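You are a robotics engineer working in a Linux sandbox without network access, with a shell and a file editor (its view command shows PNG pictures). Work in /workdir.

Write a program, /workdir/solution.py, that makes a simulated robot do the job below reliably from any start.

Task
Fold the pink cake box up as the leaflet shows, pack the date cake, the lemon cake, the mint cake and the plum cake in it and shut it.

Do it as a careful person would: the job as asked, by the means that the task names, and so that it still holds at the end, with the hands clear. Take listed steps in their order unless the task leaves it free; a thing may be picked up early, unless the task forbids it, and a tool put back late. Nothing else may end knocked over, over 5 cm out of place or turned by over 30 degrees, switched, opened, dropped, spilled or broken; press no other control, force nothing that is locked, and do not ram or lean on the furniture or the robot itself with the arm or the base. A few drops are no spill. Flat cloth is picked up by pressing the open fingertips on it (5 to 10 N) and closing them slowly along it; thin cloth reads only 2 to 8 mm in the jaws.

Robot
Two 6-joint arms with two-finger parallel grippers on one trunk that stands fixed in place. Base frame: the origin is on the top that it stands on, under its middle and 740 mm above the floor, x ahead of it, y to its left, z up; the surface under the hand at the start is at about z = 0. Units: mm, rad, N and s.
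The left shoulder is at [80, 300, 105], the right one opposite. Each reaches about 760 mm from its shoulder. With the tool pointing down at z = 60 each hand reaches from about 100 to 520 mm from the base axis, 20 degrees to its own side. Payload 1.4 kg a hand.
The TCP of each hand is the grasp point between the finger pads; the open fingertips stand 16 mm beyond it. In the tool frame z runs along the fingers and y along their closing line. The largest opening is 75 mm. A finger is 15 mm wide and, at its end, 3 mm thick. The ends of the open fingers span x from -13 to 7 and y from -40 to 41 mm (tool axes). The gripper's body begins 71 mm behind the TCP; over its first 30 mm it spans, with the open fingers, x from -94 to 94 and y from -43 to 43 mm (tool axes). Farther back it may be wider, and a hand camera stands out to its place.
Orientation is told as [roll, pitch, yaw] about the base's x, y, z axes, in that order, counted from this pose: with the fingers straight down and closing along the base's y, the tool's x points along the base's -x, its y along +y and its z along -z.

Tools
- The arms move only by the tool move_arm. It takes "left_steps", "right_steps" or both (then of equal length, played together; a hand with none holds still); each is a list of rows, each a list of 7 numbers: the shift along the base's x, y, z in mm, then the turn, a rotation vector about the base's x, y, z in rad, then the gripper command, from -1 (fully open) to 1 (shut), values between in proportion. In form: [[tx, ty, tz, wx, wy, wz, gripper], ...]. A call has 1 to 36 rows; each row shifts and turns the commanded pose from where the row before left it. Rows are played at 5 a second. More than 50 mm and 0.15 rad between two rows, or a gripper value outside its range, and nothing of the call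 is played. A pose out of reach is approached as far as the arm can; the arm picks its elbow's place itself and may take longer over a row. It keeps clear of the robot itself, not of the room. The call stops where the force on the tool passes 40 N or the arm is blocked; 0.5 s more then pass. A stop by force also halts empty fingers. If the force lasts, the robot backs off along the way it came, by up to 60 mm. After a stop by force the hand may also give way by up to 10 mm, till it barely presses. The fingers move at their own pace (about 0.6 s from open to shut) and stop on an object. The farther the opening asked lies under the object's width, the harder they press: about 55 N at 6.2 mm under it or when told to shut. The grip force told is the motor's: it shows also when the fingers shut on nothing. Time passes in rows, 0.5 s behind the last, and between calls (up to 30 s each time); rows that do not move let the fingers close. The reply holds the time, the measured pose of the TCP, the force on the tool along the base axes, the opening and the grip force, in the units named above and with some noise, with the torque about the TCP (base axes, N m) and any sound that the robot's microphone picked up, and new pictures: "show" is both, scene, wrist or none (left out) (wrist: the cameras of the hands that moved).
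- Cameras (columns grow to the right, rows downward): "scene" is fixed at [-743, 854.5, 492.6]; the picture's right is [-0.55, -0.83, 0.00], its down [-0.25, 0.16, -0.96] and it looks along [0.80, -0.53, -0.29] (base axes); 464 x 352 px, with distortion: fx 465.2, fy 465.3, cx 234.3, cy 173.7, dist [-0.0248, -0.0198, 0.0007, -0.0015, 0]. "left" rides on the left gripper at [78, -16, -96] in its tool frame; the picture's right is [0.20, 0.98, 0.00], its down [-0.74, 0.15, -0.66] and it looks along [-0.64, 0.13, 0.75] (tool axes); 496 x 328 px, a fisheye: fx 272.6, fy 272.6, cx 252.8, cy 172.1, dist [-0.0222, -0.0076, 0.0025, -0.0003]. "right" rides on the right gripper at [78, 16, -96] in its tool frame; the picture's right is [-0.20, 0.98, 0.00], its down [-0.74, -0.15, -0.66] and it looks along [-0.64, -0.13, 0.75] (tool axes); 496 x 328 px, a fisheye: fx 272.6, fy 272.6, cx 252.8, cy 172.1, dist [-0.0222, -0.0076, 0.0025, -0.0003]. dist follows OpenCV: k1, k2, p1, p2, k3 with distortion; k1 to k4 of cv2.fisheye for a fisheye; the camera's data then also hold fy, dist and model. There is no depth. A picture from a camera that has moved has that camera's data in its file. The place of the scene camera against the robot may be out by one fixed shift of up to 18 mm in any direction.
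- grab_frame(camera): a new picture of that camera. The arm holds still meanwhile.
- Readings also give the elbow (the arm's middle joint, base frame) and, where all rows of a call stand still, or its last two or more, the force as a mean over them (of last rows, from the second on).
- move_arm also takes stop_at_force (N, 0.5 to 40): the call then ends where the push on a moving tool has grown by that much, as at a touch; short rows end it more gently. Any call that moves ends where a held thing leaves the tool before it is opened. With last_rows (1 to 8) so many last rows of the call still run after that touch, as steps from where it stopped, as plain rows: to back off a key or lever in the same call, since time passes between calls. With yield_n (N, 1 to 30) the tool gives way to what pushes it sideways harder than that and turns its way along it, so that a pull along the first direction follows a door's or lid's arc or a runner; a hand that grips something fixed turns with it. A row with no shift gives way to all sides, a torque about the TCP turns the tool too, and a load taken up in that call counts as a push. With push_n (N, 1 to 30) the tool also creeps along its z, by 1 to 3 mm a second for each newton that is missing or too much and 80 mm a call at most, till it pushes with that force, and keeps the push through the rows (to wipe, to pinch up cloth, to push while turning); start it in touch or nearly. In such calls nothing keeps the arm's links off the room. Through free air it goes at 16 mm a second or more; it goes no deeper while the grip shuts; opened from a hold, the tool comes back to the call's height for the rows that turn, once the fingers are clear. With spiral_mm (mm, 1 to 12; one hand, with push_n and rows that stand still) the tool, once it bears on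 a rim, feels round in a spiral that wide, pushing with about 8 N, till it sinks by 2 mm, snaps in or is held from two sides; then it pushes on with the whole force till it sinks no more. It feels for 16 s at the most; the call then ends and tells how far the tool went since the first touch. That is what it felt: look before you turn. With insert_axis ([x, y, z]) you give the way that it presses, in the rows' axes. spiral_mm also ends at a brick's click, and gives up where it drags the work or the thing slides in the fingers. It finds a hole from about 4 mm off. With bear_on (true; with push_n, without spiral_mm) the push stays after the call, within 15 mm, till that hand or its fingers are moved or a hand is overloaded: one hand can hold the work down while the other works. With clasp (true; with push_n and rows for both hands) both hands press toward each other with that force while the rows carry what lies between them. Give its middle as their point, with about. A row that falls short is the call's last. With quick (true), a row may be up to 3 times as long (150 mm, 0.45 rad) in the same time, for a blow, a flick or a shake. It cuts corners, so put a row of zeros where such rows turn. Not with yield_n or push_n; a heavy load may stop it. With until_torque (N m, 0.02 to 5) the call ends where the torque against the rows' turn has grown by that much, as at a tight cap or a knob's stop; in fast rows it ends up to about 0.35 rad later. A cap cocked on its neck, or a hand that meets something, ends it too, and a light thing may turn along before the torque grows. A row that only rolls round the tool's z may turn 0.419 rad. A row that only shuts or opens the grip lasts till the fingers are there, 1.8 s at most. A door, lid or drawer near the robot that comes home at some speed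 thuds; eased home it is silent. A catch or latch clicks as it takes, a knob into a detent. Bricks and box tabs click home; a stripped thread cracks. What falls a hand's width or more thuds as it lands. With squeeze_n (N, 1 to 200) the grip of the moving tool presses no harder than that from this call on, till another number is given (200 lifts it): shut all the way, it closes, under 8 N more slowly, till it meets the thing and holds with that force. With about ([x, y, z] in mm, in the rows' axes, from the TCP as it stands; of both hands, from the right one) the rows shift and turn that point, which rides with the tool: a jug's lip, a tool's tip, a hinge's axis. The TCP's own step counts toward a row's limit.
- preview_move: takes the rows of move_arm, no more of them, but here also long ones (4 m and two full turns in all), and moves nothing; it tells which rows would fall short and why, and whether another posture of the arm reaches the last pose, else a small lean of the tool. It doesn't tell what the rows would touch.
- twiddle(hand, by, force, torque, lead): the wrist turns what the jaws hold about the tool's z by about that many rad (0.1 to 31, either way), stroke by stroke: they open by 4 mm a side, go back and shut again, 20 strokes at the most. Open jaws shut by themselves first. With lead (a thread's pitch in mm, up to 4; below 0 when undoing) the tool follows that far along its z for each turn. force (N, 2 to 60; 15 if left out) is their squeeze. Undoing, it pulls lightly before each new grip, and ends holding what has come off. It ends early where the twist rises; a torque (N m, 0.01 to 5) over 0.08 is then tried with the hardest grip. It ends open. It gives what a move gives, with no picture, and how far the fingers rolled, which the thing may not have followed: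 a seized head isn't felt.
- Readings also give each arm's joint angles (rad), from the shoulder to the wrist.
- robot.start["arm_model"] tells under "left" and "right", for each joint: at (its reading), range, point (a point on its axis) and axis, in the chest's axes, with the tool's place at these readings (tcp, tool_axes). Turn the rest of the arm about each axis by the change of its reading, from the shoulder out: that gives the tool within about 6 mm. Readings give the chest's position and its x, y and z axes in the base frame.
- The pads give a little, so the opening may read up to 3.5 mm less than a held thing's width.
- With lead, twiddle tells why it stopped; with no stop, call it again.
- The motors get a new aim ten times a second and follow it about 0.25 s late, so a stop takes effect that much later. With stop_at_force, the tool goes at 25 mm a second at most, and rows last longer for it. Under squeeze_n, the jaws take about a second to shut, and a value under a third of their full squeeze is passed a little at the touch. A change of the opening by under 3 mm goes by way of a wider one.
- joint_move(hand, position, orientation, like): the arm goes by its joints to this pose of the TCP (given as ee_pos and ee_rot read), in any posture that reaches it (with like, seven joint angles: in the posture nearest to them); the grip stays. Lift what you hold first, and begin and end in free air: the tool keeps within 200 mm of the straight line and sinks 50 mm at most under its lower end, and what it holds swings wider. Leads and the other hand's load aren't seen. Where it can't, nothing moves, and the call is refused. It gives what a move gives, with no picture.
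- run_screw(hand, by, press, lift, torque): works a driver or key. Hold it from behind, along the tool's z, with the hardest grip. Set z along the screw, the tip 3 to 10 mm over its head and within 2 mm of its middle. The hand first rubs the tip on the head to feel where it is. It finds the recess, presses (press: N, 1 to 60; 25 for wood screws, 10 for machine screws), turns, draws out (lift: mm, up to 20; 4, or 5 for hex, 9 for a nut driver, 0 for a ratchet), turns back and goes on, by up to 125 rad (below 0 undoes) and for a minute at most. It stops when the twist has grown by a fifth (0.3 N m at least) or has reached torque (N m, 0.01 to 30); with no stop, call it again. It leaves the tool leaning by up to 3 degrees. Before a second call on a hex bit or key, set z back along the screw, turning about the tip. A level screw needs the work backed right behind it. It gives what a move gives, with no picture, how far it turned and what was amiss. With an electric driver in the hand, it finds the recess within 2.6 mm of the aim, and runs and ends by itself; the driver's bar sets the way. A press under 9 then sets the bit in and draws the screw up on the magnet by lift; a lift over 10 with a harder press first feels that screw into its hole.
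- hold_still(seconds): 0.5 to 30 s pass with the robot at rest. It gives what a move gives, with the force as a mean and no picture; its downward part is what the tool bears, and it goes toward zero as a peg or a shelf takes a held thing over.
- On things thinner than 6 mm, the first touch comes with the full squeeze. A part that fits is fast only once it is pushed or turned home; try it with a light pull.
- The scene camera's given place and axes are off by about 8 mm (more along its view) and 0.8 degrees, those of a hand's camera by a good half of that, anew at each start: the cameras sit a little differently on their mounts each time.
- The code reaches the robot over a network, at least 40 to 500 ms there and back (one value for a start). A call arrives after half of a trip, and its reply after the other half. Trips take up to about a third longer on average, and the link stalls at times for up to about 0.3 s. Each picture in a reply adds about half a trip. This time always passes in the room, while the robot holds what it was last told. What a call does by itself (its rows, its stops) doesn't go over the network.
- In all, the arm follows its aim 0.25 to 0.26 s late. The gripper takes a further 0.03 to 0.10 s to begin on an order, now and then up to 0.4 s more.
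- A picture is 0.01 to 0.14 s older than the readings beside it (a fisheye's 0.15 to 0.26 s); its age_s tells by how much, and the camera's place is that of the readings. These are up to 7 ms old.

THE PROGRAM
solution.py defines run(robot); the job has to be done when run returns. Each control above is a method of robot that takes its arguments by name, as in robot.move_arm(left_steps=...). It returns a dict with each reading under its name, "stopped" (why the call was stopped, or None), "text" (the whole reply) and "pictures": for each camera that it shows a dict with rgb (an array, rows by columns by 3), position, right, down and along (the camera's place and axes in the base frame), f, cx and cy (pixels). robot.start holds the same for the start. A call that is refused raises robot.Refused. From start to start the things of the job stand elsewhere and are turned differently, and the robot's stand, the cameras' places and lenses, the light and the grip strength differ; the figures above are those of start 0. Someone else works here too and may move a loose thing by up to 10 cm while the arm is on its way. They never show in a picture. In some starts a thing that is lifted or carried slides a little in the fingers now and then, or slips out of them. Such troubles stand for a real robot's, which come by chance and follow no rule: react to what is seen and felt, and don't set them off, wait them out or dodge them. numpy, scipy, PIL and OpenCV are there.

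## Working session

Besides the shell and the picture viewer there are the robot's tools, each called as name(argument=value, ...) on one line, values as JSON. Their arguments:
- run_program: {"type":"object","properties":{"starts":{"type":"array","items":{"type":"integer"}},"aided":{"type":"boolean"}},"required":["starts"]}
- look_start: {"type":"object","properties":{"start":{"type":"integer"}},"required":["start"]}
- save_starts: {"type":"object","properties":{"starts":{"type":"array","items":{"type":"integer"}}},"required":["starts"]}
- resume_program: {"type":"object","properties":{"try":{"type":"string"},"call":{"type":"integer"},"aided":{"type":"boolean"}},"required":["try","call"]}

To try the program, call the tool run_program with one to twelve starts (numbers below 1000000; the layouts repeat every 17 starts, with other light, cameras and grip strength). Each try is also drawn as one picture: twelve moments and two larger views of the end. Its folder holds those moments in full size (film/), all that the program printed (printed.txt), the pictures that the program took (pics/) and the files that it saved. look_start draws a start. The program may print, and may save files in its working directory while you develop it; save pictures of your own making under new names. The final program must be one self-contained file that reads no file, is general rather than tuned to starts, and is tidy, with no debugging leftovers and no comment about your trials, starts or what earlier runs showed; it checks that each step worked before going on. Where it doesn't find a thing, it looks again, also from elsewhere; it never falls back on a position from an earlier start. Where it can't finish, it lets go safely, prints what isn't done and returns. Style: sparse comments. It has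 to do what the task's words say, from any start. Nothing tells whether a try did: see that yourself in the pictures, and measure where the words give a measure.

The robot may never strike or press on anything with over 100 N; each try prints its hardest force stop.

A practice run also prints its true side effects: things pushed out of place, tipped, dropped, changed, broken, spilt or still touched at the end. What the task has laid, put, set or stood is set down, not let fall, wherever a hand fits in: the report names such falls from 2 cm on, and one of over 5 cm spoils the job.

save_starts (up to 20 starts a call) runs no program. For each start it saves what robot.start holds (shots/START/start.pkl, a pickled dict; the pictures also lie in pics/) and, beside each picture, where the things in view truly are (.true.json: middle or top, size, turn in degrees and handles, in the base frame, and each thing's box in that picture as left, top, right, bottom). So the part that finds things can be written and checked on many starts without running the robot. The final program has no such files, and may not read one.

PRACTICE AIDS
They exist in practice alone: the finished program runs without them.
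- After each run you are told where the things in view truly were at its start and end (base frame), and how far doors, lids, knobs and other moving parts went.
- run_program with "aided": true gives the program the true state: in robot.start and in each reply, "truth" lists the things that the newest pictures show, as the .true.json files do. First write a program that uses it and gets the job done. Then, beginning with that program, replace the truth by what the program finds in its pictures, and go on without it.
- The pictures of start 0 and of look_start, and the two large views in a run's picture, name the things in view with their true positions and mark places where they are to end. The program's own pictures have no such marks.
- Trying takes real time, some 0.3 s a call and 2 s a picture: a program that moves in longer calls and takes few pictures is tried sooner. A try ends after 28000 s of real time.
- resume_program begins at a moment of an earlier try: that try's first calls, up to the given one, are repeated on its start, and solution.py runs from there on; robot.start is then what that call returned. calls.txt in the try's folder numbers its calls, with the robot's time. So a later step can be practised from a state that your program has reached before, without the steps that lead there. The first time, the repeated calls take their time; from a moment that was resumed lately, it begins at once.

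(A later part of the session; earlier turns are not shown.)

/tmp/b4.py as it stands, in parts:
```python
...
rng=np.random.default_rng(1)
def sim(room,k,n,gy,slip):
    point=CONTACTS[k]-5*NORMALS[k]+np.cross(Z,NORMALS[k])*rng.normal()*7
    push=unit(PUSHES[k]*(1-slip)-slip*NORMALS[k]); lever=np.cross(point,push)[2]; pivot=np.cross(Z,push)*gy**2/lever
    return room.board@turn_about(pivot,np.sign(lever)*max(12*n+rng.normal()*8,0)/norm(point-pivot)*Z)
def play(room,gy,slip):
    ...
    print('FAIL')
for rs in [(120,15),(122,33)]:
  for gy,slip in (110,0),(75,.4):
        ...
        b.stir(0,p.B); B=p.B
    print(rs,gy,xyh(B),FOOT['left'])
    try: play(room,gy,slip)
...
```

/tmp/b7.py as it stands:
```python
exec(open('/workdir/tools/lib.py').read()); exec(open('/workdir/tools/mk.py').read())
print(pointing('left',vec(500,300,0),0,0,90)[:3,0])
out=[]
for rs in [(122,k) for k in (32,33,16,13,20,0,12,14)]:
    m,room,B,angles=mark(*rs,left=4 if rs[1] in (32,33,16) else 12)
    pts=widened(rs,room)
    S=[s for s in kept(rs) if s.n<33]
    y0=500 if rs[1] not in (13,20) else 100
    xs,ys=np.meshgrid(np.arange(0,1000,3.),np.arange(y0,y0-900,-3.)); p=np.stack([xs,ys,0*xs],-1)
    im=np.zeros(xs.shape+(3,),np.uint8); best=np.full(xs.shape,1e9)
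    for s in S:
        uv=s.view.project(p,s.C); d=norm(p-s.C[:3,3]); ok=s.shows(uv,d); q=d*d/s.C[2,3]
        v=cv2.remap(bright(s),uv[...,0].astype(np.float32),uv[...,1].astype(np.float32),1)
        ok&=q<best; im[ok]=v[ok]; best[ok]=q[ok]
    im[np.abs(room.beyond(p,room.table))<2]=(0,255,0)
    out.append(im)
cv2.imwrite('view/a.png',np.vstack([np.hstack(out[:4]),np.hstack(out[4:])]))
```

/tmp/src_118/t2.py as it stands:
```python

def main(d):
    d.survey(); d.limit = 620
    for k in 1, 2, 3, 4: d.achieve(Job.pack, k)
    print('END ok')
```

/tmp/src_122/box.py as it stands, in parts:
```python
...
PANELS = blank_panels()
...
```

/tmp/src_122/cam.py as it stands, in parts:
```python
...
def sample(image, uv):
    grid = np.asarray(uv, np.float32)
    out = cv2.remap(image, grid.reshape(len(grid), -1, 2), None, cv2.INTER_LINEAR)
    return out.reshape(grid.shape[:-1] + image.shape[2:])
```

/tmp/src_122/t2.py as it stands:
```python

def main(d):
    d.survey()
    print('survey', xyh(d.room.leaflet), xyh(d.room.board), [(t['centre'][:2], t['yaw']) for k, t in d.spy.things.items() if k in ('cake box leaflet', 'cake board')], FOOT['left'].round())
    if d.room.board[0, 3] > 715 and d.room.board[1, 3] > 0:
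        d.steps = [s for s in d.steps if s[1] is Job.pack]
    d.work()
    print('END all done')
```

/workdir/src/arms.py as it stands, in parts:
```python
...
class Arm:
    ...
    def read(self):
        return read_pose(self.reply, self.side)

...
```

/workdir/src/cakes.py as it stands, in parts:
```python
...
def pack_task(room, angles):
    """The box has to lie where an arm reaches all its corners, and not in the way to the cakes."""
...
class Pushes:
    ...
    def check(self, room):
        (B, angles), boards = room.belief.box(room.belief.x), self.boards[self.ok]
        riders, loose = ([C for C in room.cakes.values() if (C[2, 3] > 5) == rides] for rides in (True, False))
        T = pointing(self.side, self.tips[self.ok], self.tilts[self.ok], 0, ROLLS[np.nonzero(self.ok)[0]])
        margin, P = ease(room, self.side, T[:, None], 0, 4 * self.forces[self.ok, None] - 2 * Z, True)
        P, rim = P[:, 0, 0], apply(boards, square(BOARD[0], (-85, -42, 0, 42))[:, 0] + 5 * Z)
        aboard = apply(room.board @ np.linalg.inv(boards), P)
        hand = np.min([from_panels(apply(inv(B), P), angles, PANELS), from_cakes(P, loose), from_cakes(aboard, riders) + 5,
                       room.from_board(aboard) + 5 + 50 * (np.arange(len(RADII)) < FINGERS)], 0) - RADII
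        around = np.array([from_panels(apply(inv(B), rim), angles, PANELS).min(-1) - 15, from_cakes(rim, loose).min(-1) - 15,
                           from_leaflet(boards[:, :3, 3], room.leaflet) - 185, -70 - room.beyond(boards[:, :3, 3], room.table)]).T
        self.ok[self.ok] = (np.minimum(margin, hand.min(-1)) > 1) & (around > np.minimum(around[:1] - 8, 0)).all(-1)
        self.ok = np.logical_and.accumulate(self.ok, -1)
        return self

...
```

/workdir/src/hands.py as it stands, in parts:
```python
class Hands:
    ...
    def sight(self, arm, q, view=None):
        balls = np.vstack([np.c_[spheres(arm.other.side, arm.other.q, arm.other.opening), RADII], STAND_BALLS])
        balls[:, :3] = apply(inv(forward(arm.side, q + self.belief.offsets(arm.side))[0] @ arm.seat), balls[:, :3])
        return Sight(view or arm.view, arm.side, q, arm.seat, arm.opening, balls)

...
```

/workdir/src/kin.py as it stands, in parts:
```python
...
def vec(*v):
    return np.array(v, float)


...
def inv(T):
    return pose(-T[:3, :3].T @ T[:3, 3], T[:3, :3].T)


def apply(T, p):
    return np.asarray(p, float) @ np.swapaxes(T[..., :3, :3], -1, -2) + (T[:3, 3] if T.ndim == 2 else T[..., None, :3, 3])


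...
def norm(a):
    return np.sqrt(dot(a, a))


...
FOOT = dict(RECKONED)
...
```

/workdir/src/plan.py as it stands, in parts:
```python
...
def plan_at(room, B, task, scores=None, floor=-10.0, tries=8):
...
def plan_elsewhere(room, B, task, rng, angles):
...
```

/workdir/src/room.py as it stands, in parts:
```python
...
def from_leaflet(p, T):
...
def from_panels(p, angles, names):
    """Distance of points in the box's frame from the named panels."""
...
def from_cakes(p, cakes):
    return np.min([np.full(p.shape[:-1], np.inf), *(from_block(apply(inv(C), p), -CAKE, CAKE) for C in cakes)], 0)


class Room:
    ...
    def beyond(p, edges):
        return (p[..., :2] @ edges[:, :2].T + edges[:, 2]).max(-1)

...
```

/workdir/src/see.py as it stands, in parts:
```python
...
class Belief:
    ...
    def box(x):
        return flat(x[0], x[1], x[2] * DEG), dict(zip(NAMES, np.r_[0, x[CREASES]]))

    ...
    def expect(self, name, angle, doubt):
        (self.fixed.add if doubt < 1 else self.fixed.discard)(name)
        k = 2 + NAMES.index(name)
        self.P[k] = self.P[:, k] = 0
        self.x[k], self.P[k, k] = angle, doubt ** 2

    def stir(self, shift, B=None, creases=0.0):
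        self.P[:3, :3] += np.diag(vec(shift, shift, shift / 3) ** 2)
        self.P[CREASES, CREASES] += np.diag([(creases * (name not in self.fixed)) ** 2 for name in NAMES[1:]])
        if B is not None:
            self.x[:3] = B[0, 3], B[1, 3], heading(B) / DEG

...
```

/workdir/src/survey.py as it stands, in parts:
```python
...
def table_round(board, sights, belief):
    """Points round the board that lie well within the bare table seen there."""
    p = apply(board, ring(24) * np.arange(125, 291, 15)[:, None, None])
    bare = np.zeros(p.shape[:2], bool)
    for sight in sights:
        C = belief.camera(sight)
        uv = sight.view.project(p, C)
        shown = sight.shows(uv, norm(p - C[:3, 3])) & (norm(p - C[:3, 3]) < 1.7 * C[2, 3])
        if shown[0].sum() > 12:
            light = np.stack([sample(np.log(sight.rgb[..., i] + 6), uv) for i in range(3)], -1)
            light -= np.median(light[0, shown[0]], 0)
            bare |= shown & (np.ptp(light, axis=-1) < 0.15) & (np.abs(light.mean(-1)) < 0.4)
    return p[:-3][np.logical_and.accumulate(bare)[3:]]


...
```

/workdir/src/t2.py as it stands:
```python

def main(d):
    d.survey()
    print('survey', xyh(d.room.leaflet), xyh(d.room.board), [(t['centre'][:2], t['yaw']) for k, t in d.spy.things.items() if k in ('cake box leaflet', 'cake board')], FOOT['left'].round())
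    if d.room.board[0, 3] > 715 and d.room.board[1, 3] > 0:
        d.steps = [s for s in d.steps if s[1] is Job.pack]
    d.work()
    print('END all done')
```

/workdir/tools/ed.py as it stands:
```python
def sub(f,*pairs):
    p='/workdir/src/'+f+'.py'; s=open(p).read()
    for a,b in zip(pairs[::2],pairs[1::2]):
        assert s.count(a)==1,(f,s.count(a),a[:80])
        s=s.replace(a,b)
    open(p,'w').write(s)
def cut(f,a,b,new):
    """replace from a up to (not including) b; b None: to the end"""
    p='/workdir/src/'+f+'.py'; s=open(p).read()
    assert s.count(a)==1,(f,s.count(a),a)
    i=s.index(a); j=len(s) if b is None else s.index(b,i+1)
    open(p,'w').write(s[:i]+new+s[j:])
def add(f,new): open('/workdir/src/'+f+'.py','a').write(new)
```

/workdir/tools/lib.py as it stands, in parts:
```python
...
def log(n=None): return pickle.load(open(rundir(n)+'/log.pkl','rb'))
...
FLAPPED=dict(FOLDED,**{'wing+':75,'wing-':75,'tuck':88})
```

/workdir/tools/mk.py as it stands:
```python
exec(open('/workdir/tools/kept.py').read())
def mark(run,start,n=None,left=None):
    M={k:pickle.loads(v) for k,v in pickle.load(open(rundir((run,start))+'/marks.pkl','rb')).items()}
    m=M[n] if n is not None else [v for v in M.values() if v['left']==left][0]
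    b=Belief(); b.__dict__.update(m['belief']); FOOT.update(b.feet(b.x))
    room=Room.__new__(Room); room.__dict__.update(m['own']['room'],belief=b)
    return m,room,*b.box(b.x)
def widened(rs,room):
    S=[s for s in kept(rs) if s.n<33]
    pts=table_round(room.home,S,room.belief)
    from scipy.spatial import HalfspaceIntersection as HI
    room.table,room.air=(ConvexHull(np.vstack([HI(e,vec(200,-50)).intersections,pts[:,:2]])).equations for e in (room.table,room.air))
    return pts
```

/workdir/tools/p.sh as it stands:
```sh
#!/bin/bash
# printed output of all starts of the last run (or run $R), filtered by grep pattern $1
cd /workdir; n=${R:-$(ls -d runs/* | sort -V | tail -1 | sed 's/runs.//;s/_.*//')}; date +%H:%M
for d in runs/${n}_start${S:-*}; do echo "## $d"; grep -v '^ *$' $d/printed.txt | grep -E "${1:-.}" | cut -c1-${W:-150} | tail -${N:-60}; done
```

View /workdir/view/a.png

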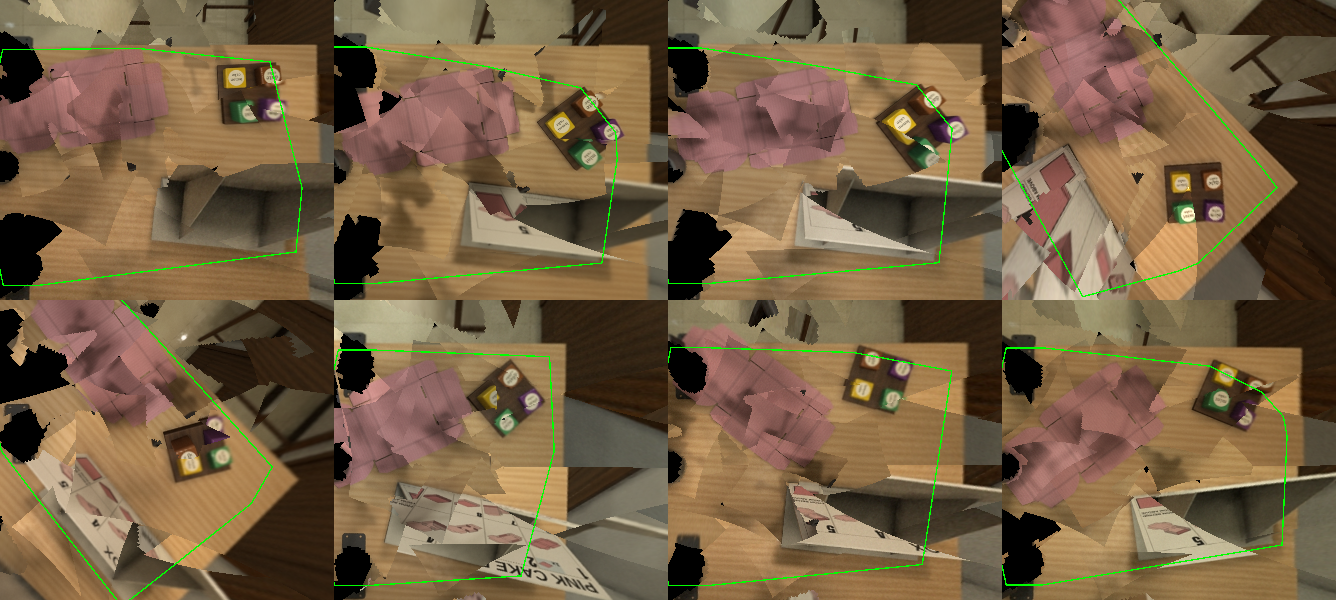

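```bash
cd /workdir && python3 - <<'EOF'
exec(open('/workdir/tools/ed.py').read())
sub('survey', "< 1.7 * C[2, 3])", "< 2.4 * C[2, 3])", "shown[0].sum() > 12", "shown[0].sum() > 7", "np.stack([sample(np.log(sight.rgb[..., i] + 6), uv) for i in range(3)], -1)", "sample(np.log(sight.rgb + 6), uv)")
EOF
python3 /tmp/b7.py; sed -i "s/^    print(rs,gy,xyh(B)/    widened((122,32) if rs[1]==15 else rs,room); print(rs,gy,xyh(B)/; s/12\*n+rng/15*n+rng/" /tmp/b4.py; python3 /tmp/b4.py
```

```text
[-0. -1.  0.]
(120, 15) 110 (309,168,11) [ 61.1  297.09 102.68]
  carry lemon r626 tilt 41 (331,205,11) 3.0
  carry mint r642 tilt 52 (344,142,11) 3.0
   push (727,226,3) (716,264,-17) (715,264,-14) at [-57. -93.] n [ 0.05 -1.  ] 5 tilt 33 cost 80>29 1.3s
  carry date r674 tilt 52 (267,198,11) 3.0
  carry plum r698 tilt 52 (490,309,1) 0.0
  carry plum r430 tilt 0 (282,129,11) 3.0
   push (715,264,-14) (740,248,-3) (736,250,-5) at [-96. -12.] n [-0.97  0.26] 3 tilt 30 cost 41>19 0.8s
   push (736,250,-5) (729,224,-1) (727,217,-3) at [-3. 91.] n [0.1 1. ] 2 tilt 42 cost 21>0 0.8s
  ok
(120, 15) 75 (311,162,9) [ 61.1  297.09 102.68]
  carry lemon r626 tilt 41 (334,198,9) 3.0
  carry mint r642 tilt 50 (271,188,9) 3.0
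   push (727,226,3) (716,264,-17) (725,255,-22) at [-57. -93.] n [ 0.05 -1.  ] 5 tilt 33 cost 80>29 1.4s
  carry date r685 tilt 52 (344,135,9) 3.0
   push (725,255,-22) (671,203,-22) (681,204,-30) at [68. 69.] n [0.39 0.92] 5 tilt 60 cost 54>4 0.9s
  carry plum r662 tilt 50 (566,289,0) 0.0
  carry plum r505 tilt 22 (281,125,9) 3.0
   push (681,204,-30) (713,239,-5) (700,238,0) at [   8. -109.] n [-0.5  -0.87] 6 tilt 37 cost 66>16 1.1s
   push (700,238,0) (728,226,0) (726,230,-4) at [-90.  36.] n [-1.  0.] 2 tilt 30 cost 22>0 1.0s
  ok
(122, 33) 110 (322,134,13) [ 39.69 305.27 108.13]
  carry lemon r647 tilt 46 (280,157,13) 3.0
   push (724,118,38) (745,147,46) (746,150,46) at [ -33. -104.] n [-0.79 -0.62] 3 tilt 49 cost 141>144 0.7s
   push (746,150,46) (698,110,79) (697,112,75) at [ 16. 108.] n [0.68 0.73] 8 tilt 60 cost 148>50 0.6s
  carry date r631 tilt 41 (343,172,13) 3.0
   push (697,112,75) (678,231,74) (674,227,78) at [ 12. -96.] n [-0.25 -0.97] 8 tilt 57 cost 94>58 1.2s
  carry mint r684 tilt 52 (357,109,13) 3.0
  carry plum r692 tilt 52 (295,95,13) 3.0
   push (674,227,78) (674,132,53) (677,141,56) at [30. 86.] n [0.2  0.98] 8 tilt 40 cost 128>49 1.1s
   push (677,141,56) (725,113,39) (720,118,43) at [-56.  79.] n [-0.84  0.55] 5 tilt 30 cost 52>0 0.9s
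  ok
(122, 33) 75 (318,139,11) [ 39.69 305.27 108.13]
  carry lemon r647 tilt 46 (278,163,11) 3.0
   push (724,118,38) (745,147,46) (734,130,47) at [ -33. -104.] n [-0.79 -0.62] 3 tilt 49 cost 141>144 0.7s
  carry date r694 tilt 52 (543,272,-3) 0.0
  carry date r505 tilt 22 (353,113,11) 3.0
   push (734,130,47) (770,182,14) (773,165,7) at [-106.  -25.] n [-0.67 -0.74] 8 tilt 30 cost 141>145 0.6s
   push (773,165,7) (757,217,-21) (771,213,-32) at [-50. -97.] n [ 0.12 -0.99] 7 tilt 57 cost 132>54 0.7s
  carry mint r686 tilt 52 (341,176,11) 3.0
FAIL no push brings the cake board to a better place
```

View /workdir/view/a.png

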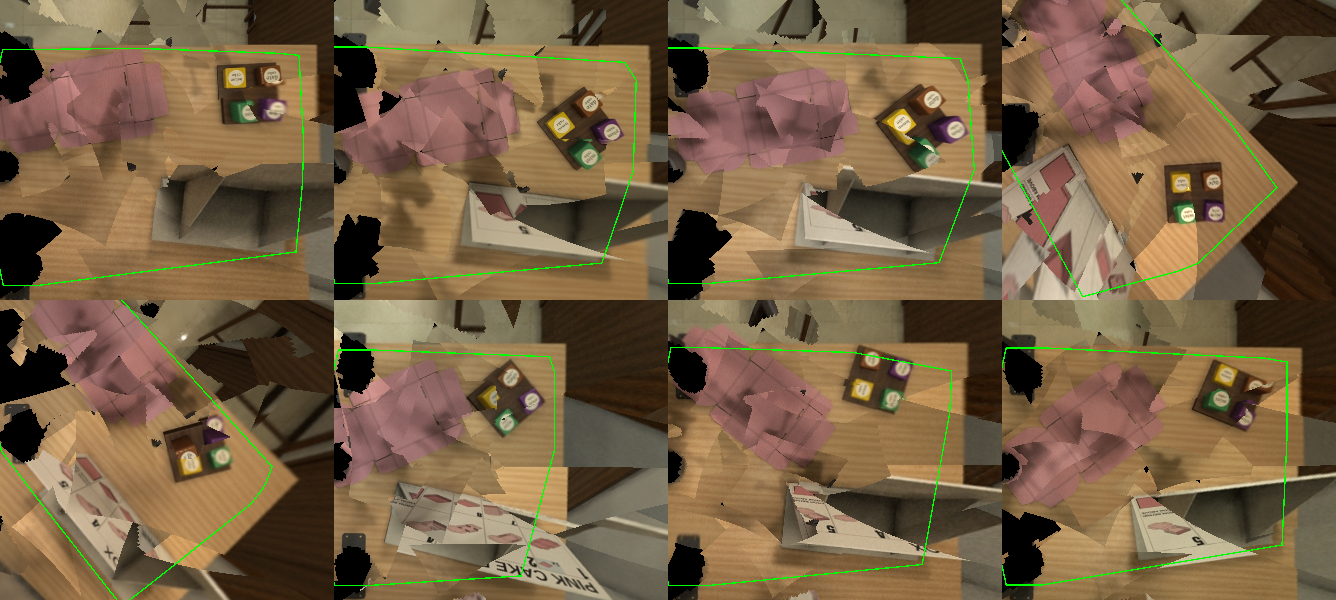

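```bash
cd /workdir && python3 - <<'EOF'
exec(open('/workdir/tools/ed.py').read())
sub('cakes', '''        around = np.array([from_panels(apply(inv(B), rim), angles, PANELS).min(-1) - 15, from_cakes(rim, loose).min(-1) - 15,
                           from_leaflet(boards[:, :3, 3], room.leaflet) - 185, -70 - room.beyond(boards[:, :3, 3], room.table)]).T
''', '''        middle, foot = boards[:, :3, 3], FOOT[self.side]
        around = np.array([from_panels(apply(inv(B), rim), angles, PANELS).min(-1) - 15, from_cakes(rim, loose).min(-1) - 15,
                           from_leaflet(middle, room.leaflet) - 185, -70 - room.beyond(middle, room.table),
                           norm(room.home[:3, 3] - foot) + 12 - norm(middle - foot)]).T
''')
EOF
cat > /tmp/b8.py <<'EOF'
src=open('/tmp/b4.py').read(); exec(src[:src.index('for rs in [(120')])
import copy,io,contextlib
which=int(sys.argv[1]); rng=np.random.default_rng(which)
for rs in [(122,which)]:
    m,room0,B,angles=mark(*rs,left=4); widened(rs,room0)
    b=room0.belief
    for n,a in dict(FLAPPED,back=45,lid=10,**{'wing+':90,'wing-':90,'tuck':70}).items():
        if n!='base': b.expect(n,a,1)
    B,angles=b.box(b.x); t=pack_task(room0,angles); p=plan_at(room0,B,t)
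    if p.score<9: p=plan_elsewhere(room0,B,t,rng,angles)
    b.stir(0,p.B)
    for i in range(14):
        room=copy.copy(room0); room.cakes=dict(room0.cakes); FOOT['left']=vec(60,300,105)+rng.normal(size=3)*(14,5,0)
        gy,slip=rng.uniform(80,125),rng.uniform(0,.4)
        f=io.StringIO()
        with contextlib.redirect_stdout(f):
            try: play(room,gy,slip)
            except Trouble as e: print('FAIL',e)
        o=f.getvalue(); print(rs,FOOT['left'].round(),round(gy),round(slip,2),''.join(l.split()[0][0] for l in o.splitlines()))
        if 'FAIL' in o: print(o)
EOF
python3 /tmp/b8.py 32 > /tmp/o32 & python3 /tmp/b8.py 33; wait; cat /tmp/o32
```

```text
(122, 33) [ 50. 309. 105.] 113 0.39 cccpppcccppo
(122, 33) [ 37. 299. 105.] 86 0.18 cppcppccpo
(122, 33) [ 71. 297. 105.] 103 0.03 ccccppcpppo
(122, 33) [ 71. 298. 105.] 102 0.07 ccccppcppo
(122, 33) [ 60. 302. 105.] 107 0.37 cccppcpF
  carry lemon r627 tilt 46 (339,168,11) 3.0
  carry date r677 tilt 50 (663,121,-16) 9.0
  carry date r630 tilt 41 (276,155,11) 3.0
   push (724,118,38) (742,144,21) (755,149,19) at [-109.   -7.] n [-0.79 -0.62] 4 tilt 30 cost 110>129 0.7s
   push (755,149,19) (725,212,-17) (729,224,-12) at [ -28. -106.] n [ 0.34 -0.94] 9 tilt 57 cost 135>25 0.2s
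  carry mint r636 tilt 52 (352,106,11) 3.0
   push (729,224,-12) (723,251,-8) (728,242,-8) at [  42. -101.] n [-0.21 -0.98] 2 tilt 58 cost 64>56 3.5s
FAIL no push brings the cake board to a better place

(122, 33) [ 37. 300. 105.] 120 0.06 cpF
  carry lemon r649 tilt 46 (339,168,11) 3.0
   push (724,118,38) (739,131,45) (745,137,45) at [ -33. -104.] n [-0.79 -0.62] 2 tilt 49 cost 145>146 0.2s
FAIL no push brings the cake board to a better place

(122, 33) [ 78. 291. 105.] 81 0.27 ccccppcpppo
(122, 33) [ 59. 296. 105.] 111 0.32 cccpF
  carry lemon r626 tilt 46 (339,168,11) 3.0
  carry date r676 tilt 50 (662,115,-16) 9.0
  carry date r630 tilt 41 (276,155,11) 3.0
   push (724,118,38) (742,144,21) (753,150,23) at [-109.   -7.] n [-0.79 -0.62] 4 tilt 30 cost 108>125 0.7s
FAIL no push brings the cake board to a better place

(122, 33) [ 70. 302. 105.] 122 0.08 ccpcppcpo
(122, 33) [ 47. 302. 105.] 113 0.39 cccpppcpcpo
(122, 33) [ 71. 299. 105.] 122 0.33 ccccpppcpF
  carry lemon r615 tilt 41 (339,168,11) 3.0
  carry date r665 tilt 52 (352,106,11) 3.0
  carry mint r696 tilt 52 (674,118,-16) 9.0
  carry mint r630 tilt 41 (276,155,11) 3.0
   push (724,118,38) (742,144,21) (758,154,22) at [-109.   -7.] n [-0.79 -0.62] 4 tilt 30 cost 129>109 1.4s
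   push (758,154,22) (725,216,-15) (722,234,-6) at [ -23. -107.] n [ 0.38 -0.93] 9 tilt 56 cost 122>48 0.2s
   push (722,234,-6) (718,253,-14) (719,259,-11) at [-46. -85.] n [-0.11 -0.99] 2 tilt 30 cost 45>38 5.5s
  carry plum r694 tilt 52 (289,92,11) 3.0
   push (719,259,-11) (755,242,8) (771,242,7) at [-101.  -42.] n [-0.98  0.2 ] 5 tilt 30 cost 154>128 9.1s
FAIL no push brings the cake board to a better place

(122, 33) [ 52. 302. 105.] 112 0.39 cccpF
  carry lemon r635 tilt 46 (339,168,11) 3.0
  carry date r684 tilt 52 (655,121,-16) 9.0
  carry date r630 tilt 41 (276,155,11) 3.0
   push (724,118,38) (742,144,21) (745,140,25) at [-109.   -7.] n [-0.79 -0.62] 4 tilt 30 cost 120>138 0.7s
FAIL no push brings the cake board to a better place

(122, 33) [ 45. 307. 105.] 90 0.17 cccpppcppcppo
(122, 33) [ 73. 302. 105.] 99 0.3 ccccppcpppo
(122, 32) [ 84. 301. 105.] 105 0.37 ccccpccpo
(122, 32) [ 71. 306. 105.] 81 0.09 ccccpccpo
(122, 32) [ 42. 297. 105.] 103 0.35 ccpccpccppo
(122, 32) [ 66. 298. 105.] 110 0.03 ccccpccppo
(122, 32) [ 70. 304. 105.] 84 0.04 ccccpccppo
(122, 32) [ 61. 302. 105.] 90 0.3 ccpccccppo
(122, 32) [ 55. 293. 105.] 90 0.02 ccpcccppo
(122, 32) [ 67. 299. 105.] 81 0.0 ccccpccppo
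(122, 32) [ 54. 308. 105.] 113 0.35 ccpccpF
  carry lemon r634 tilt 41 (331,197,10) 3.0
  carry mint r651 tilt 52 (343,134,10) 3.0
   push (727,226,3) (716,264,-17) (720,278,-17) at [-57. -93.] n [ 0.05 -1.  ] 5 tilt 35 cost 93>40 0.7s
  carry date r686 tilt 50 (483,294,-1) 0.0
  carry date r430 tilt 0 (268,186,10) 3.0
   push (720,278,-17) (742,258,-17) (734,269,-18) at [-75.  62.] n [-0.95  0.31] 2 tilt 30 cost 54>77 1.8s
FAIL no push brings the cake board to a better place

(122, 32) [ 76. 302. 105.] 86 0.25 ccccpccppo
(122, 32) [ 58. 296. 105.] 111 0.07 ccpcccpF
  carry lemon r629 tilt 41 (331,197,10) 3.0
  carry mint r645 tilt 52 (268,186,10) 3.0
   push (727,226,3) (715,272,-21) (714,281,-20) at [-57. -93.] n [ 0.05 -1.  ] 6 tilt 33 cost 83>29 0.6s
  carry date r676 tilt 52 (343,134,10) 3.0
  carry plum r693 tilt 52 (562,262,-3) 0.0
  carry plum r505 tilt 22 (279,123,10) 3.0
   push (714,281,-20) (742,258,-11) (736,263,-12) at [-88.  21.] n [-0.93  0.36] 3 tilt 30 cost 60>34 4.1s
FAIL no push brings the cake board to a better place

(122, 32) [ 59. 296. 105.] 106 0.35 ccpcppccpo
(122, 32) [ 68. 302. 105.] 104 0.19 ccccpccppo
(122, 32) [ 66. 301. 105.] 106 0.37 ccccppccppo
```

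```bash
cd /workdir && sed -i 's/if s\[1\] is Job.pack\]/if s[1] in (Job.pack, Job.restore)]/' src/t2.py && tools/b.sh t2 && python3 -c "import ast;ast.parse(open('solution.py').read())" && python3 -m pyflakes solution.py 2>/dev/null | head
```

```text
(no output)
```

run_program(starts=[15,16], aided=true)

```text
start 15: the program ran to its end; ended at 392 s after 139 calls; force stops 1, the hardest at 40 N; side effects: none; picture: runs/123_start15/film.png
truly, at the start (base frame, mm): pink cake box middle [299.0, 209.0, 2.0], turned 99.0 degrees; date cake middle [778.0, 272.0, 20.0], turned -173.0 degrees; pink cake box inside top [298.0, 209.0, 3.0], turned 99.0 degrees; lemon cake middle [688.0, 267.0, 20.0], turned -177.0 degrees; mint cake middle [692.0, 177.0, 20.0], turned -173.0 degrees; plum cake middle [782.0, 182.0, 20.0], turned 175.0 degrees; pink cake box right front ear middle [394.0, 331.0, 2.0], turned to -0.0 degrees (shut 90.0, open 0.0); pink cake box front wall middle [409.0, 226.0, 2.0], turned to -0.0 degrees (shut 90.0, open 0.0); pink cake box wall top middle [436.0, 231.0, 2.0], turned to -0.0 degrees (shut 90.0, open 0.0); pink cake box inner wall middle [462.0, 235.0, 2.0], turned to 0.0 degrees (shut 90.0, open 0.0); pink cake box right side middle [283.0, 313.0, 2.0], turned to 0.0 degrees (shut 90.0, open 0.0); pink cake box left front ear middle [427.0, 122.0, 2.0], turned to -0.0 degrees (shut 90.0, open 0.0); pink cake box left side middle [316.0, 105.0, 2.0], turned to 0.0 degrees (shut 90.0, open 0.0); pink cake box right back ear middle [174.0, 296.0, 2.0], turned to 0.0 degrees (shut 90.0, open 0.0); pink cake box back wall middle [190.0, 191.0, 2.0], turned to -0.0 degrees (shut 90.0, open 0.0); pink cake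 box left back ear middle [207.0, 87.0, 2.0], turned to 0.0 degrees (shut 90.0, open 0.0)
truly, at the end (base frame, mm): pink cake box middle [299.0, 209.0, 2.0], turned 99.0 degrees; date cake middle [265.0, 171.0, 14.0], turned -169.0 degrees; pink cake box inside top [298.0, 209.0, 3.0], turned 99.0 degrees; lemon cake middle [322.0, 243.0, 14.0], turned 102.0 degrees; mint cake middle [335.0, 191.0, 14.0], turned 103.0 degrees; plum cake middle [261.0, 243.0, 14.0], turned 99.0 degrees; pink cake box left back ear middle [207.0, 87.0, 2.0], turned to 0.0 degrees (shut 90.0, open 0.0); pink cake box left side middle [316.0, 105.0, 2.0], turned to 0.0 degrees (shut 90.0, open 0.0); cake board middle [747.0, 233.0, 5.0], turned 176.0 degrees; pink cake box left lid wing middle [98.0, 80.0, 2.0], turned to 0.0 degrees (shut 90.0, open 0.0); pink cake box inner wall middle [462.0, 235.0, 2.0], turned to -0.0 degrees (shut 90.0, open 0.0); pink cake box back wall middle [190.0, 191.0, 2.0], turned to 0.0 degrees (shut 90.0, open 0.0); pink cake box wall top middle [436.0, 231.0, 2.0], turned to -0.0 degrees (shut 90.0, open 0.0); pink cake box left front ear middle [427.0, 122.0, 2.0], turned to 0.0 degrees (shut 90.0, open 0.0); pink cake box lid middle [86.0, 175.0, 2.0], turned to -0.0 degrees (shut 90.0, open 0.0); pink cake box front wall middle [409.0, 226.0, 2.0], turned to 0.0 degrees (shut 90.0, open 0.0)
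truly, parts that move: pink cake box right front ear turns from 90 (shut) to 0 (open) degrees: -0 at the start, -0 to -0 on the way, 0 at the end; pink cake box front wall turns from 90 (shut) to 0 (open) degrees: -0 at the start, -0 to -0 on the way, 0 at the end; pink cake box wall top turns from 90 (shut) to 0 (open) degrees: -0 at the start, -0 to -0 on the way, -0 at the end; pink cake box inner wall turns from 90 (shut) to 0 (open) degrees: 0 at the start, 0 to 0 on the way, -0 at the end; pink cake box right side turns from 90 (shut) to 0 (open) degrees: 0 at the start, 0 to 0 on the way, 0 at the end; pink cake box left front ear turns from 90 (shut) to 0 (open) degrees: -0 at the start, -0 to -0 on the way, 0 at the end; pink cake box left side turns from 90 (shut) to 0 (open) degrees: 0 at the start, 0 to 0 on the way, 0 at the end; pink cake box right back ear turns from 90 (shut) to 0 (open) degrees: 0 at the start, 0 to 0 on the way, 0 at the end

start 16: the program ran to its end; ended at 1308 s after 456 calls; force stops 1, the hardest at 40 N; side effects: none; picture: runs/123_start16/film.png
truly, at the start (base frame, mm): pink cake box middle [359.0, 147.0, 2.0], turned 102.0 degrees; date cake middle [735.0, 186.0, 20.0], turned -138.0 degrees; pink cake box inside top [357.0, 147.0, 3.0], turned 102.0 degrees; lemon cake middle [664.0, 131.0, 20.0], turned -142.0 degrees; mint cake middle [719.0, 60.0, 20.0], turned -138.0 degrees; plum cake middle [790.0, 115.0, 20.0], turned -150.0 degrees; pink cake box right front ear middle [447.0, 273.0, 2.0], turned to -0.0 degrees (shut 90.0, open 0.0); pink cake box right side middle [337.0, 251.0, 2.0], turned to 0.0 degrees (shut 90.0, open 0.0); pink cake box front wall middle [467.0, 169.0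, 2.0], turned to -0.0 degrees (shut 90.0, open 0.0); pink cake box wall top middle [494.0, 175.0, 2.0], turned to -0.0 degrees (shut 90.0, open 0.0); pink cake box inner wall middle [520.0, 180.0, 2.0], turned to 0.0 degrees (shut 90.0, open 0.0); pink cake box right back ear middle [229.0, 228.0, 2.0], turned to 0.0 degrees (shut 90.0, open 0.0); cake box leaflet middle [597.0, -164.0, 133.0], turned 173.0 degrees; pink cake box back wall middle [250.0, 125.0, 2.0], turned to -0.0 degrees (shut 90.0, open 0.0); pink cake box left front ear middle [490.0, 66.0, 2.0], turned to -0.0 degrees (shut 90.0, open 0.0); pink cake box left side middle [380.0, 43.0, 2.0], turned to 0.0 degrees (shut 90.0, open 0.0)
truly, at the end (base frame, mm): pink cake box middle [336.0, 75.0, 2.0], turned 121.0 degrees; date cake middle [759.0, 210.0, 20.0], turned -122.0 degrees; pink cake box inside top [335.0, 74.0, 3.0], turned 121.0 degrees; lemon cake middle [300.0, 86.0, 14.0], turned -149.0 degrees; mint cake middle [775.0, 86.0, 20.0], turned -124.0 degrees; plum cake middle [830.0, 157.0, 20.0], turned -135.0 degrees; pink cake box wall top middle [407.0, 118.0, 50.0], turned to 86.8 degrees (shut 90.0, open 0.0); pink cake box right side middle [294.0, 144.0, 26.0], turned to 89.0 degrees (shut 90.0, open 0.0); pink cake box front wall middle [410.0, 120.0, 26.0], turned to 89.4 degrees (shut 90.0, open 0.0); pink cake box inner wall middle [404.0, 116.0, 26.0], turned to 92.3 degrees (shut 90.0, open 0.0); pink cake box left lid wing middle [241.0, -73.0, 113.0], turned to 92.0 degrees (shut 90.0, open 0.0); pink cake box right back ear middle [238.0, 79.0, 26.0], turned to 93.4 degrees (shut 90.0, open 0.0); pink cake box lid flap middle [162.0, -32.0, 178.0], turned to 85.1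 degrees (shut 90.0, open 0.0); pink cake box lid middle [190.0, -14.0, 99.0], turned to 12.4 degrees (shut 90.0, open 0.0); pink cake box left back ear middle [295.0, -15.0, 26.0], turned to 94.2 degrees (shut 90.0, open 0.0); pink cake box left side middle [379.0, 5.0, 26.0], turned to 89.0 degrees (shut 90.0, open 0.0)
truly, parts that move: pink cake box right front ear turns from 90 (shut) to 0 (open) degrees: -0 at the start, -2.6 to 124.8 on the way, 89.6 at the end; pink cake box right side turns from 90 (shut) to 0 (open) degrees: 0 at the start, 0 to 135.7 on the way, 89 at the end; pink cake box front wall turns from 90 (shut) to 0 (open) degrees: -0 at the start, -1.9 to 91.3 on the way, 89.4 at the end; pink cake box wall top turns from 90 (shut) to 0 (open) degrees: -0 at the start, -0.6 to 98.6 on the way, 86.8 at the end; pink cake box inner wall turns from 90 (shut) to 0 (open) degrees: 0 at the start, 0 to 109.6 on the way, 92.3 at the end; pink cake box right back ear turns from 90 (shut) to 0 (open) degrees: 0 at the start, -2.6 to 161 on the way, 93.4 at the end; pink cake box back wall turns from 90 (shut) to 0 (open) degrees: -0 at the start, -5.5 to 59.1 on the way, 41.4 at the end; pink cake box left front ear turns from 90 (shut) to 0 (open) degrees: -0 at the start, -0.1 to 124.2 on the way, 89.6 at the end
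```

```bash
cd /workdir && S=15 N=60 W=170 tools/p.sh "push|board|carry|TROUBLE|stopped|END|survey"; S=16 N=100 W=170 tools/p.sh "push|board|carry|TROUBLE|stopped|END|survey|DONE|click|reach"
```

```text
10:45
## runs/123_start15
survey (691,-138,176) (721,230,4) [([675.0, -134.0], 174.0)] [ 59. 299. 103.]
  carry lemon left (29,32,0) tilt 41
  carry mint left (29,-32,-0) tilt 46
  carry date left (280,-29,-17) tilt 52
  board #59 guess (721,230,4) seen (733,225,0) home (721,230,4) true [735.0, 225.0] -177.0
  push (733,225,0) -> (692,151,-10) at [61. 90.] n [-0.  1.] f [-0.4 -0.9] 6 tilt 58 cost 66>34 1s
  board #68 guess (704,173,-7) seen (706,132,-4) home (733,225,0) true [710.0, 135.0] 177.0
  push (706,132,-4) -> (671,231,-5) at [ 30. -92.] n [-0.1 -1. ] f [-0.3  0.9] 7 tilt 57 cost 72>3 1s
   #74 stopped in row 14 (left hand): the force on the tool passed its limit at 40 N (the readings are from after the stop)
  board #77 guess (681,202,-4) seen (707,142,-2) home (733,225,0) true [710.0, 135.0] 177.0
  push (707,142,-2) -> (668,239,-3) at [ 34. -91.] n [-0. -1.] f [-0.4  0.9] 7 tilt 57 cost 71>3 1s
  board #90 guess (680,210,-2) seen (698,246,-16) home (733,225,0) true [702.0, 243.0] 164.0
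  carry date left (272,36,-11) tilt 52
  carry date left (-35,-32,0) tilt 22
  carry plum left (-35,32,0) tilt 52
  board #127 guess (698,246,-16) seen (700,245,-16) home (733,225,0) true [702.0, 243.0] 164.0
  push (700,245,-16) -> (733,224,-1) at [-97.  -9.] n [-1.   0.3] f [ 0.8 -0.6] 4 tilt 30 cost 39>0 1s
  board #133 guess (723,230,-6) seen (712,239,-12) home (733,225,0) true [715.0, 238.0] 168.0
 again restore board #133 t375 cpu52 
  push (712,239,-12) -> (738,224,-1) at [-96. -16.] n [-1.   0.2] f [ 0.8 -0.6] 3 tilt 30 cost 24>0 1s
  board #139 guess (730,228,-4) seen (741,228,-4) home (733,225,0) true [747.0, 233.0] 176.0
 again restore board #139 t390 cpu52 
DONE restore board #139 t390 cpu52 {}
END all done
10:45
## runs/123_start16
survey (615,-171,174) (712,115,36) [([597.0, -164.0], 173.0)] [ 41. 304. 103.]
DONE fold_flap side+ #59 t155 cpu33 {'side+': 79}
DONE fold_flap side- #97 t240 cpu38 {'side+': 79, 'side-': 79}
DONE fold_ear fear+ #114 t295 cpu42 {'fear+': 63, 'side+': 80, 'side-': 79}
DONE fold_ear fear- #133 t359 cpu49 {'fear+': 63, 'side+': 80, 'fear-': 67, 'side-': 80}
DONE fold_ear bear+ #146 t411 cpu53 {'fear+': 63, 'side+': 80, 'bear+': 95, 'fear-': 67, 'side-': 79}
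DONE fold_ear bear- #165 t479 cpu58 {'fear+': 63, 'side+': 80, 'bear+': 95, 'fear-': 67, 'side-': 80, 'bear-': 96}
   #200 heard: click, click
DONE fold_front front #204 t600 cpu68 {'bear+': 94, 'bear-': 95}
DONE fold_flap wing+ #248 t737 cpu99 {'bear+': 94, 'bear-': 95, 'wing+': 93}
DONE fold_flap wing- #283 t810 cpu104 {'bear+': 94, 'bear-': 95, 'wing-': 92, 'wing+': 93}
DONE fold_flap tuck #324 t916 cpu123 {'bear+': 94, 'bear-': 95, 'wing-': 92, 'tuck': 85, 'wing+': 92}
DONE fold_back back #347 t1036 cpu161 {'bear+': 94, 'back': 21, 'bear-': 94, 'wing-': 92, 'lid': 13, 'tuck': 85, 'wing+': 92}
  carry lemon left (-35,32,-0) tilt 50
DONE pack 1 #364 t1084 cpu168 {'bear+': 94, 'back': 53, 'bear-': 94, 'wing-': 92, 'lid': 14, 'tuck': 85, 'wing+': 92}
  board #368 guess (712,115,36) seen (725,120,38) home (712,115,36) true [727.0, 123.0] -142.0
  push (725,120,38) -> (739,139,43) at [ -34. -104.] n [-0.8 -0.6] f [0.6 0.8] 2 tilt 48 cost 158>158 0s
   #370 stopped in row 14 (left hand): the force on the tool passed its limit at 40 N (the readings are from after the stop)
  board #375 guess (735,134,42) seen (728,123,38) home (725,120,38) true [727.0, 123.0] -142.0
  push (728,123,38) -> (733,108,46) at [-104.   33.] n [-0.6  0.8] f [ 0.2 -1. ] 2 tilt 30 cost 163>141 0s
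  board #387 guess (732,113,44) seen (737,106,42) home (725,120,38) true [727.0, 123.0] -142.0
  push (737,106,42) -> (752,145,48) at [ -25. -106.] n [-0.7 -0.7] f [0.4 0.9] 3 tilt 55 cost 144>146 0s
  board #401 guess (747,134,46) seen (769,147,51) home (725,120,38) true [768.0, 149.0] -127.0
  TROUBLE #407 no push brings the cake board to a better place ['pack', 'bring_nearer', 'push_board', 'plan_push', 'plan_push']
  TROUBLE #412 no push brings the cake board to a better place ['pack', 'bring_nearer', 'push_board', 'plan_push', 'plan_push']
  TROUBLE #423 no push brings the cake board to a better place ['pack', 'bring_nearer', 'push_board', 'plan_push', 'plan_push']
  TROUBLE #430 no push brings the cake board to a better place ['pack', 'bring_nearer', 'push_board', 'plan_push', 'plan_push']
  TROUBLE #437 no push brings the cake board to a better place ['pack', 'bring_nearer', 'push_board', 'plan_push', 'plan_push']
  TROUBLE #444 no push brings the cake board to a better place ['pack', 'bring_nearer', 'push_board', 'plan_push', 'plan_push']
  TROUBLE #451 no push brings the cake board to a better place ['pack', 'bring_nearer', 'push_board', 'plan_push', 'plan_push']
END ast):
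```

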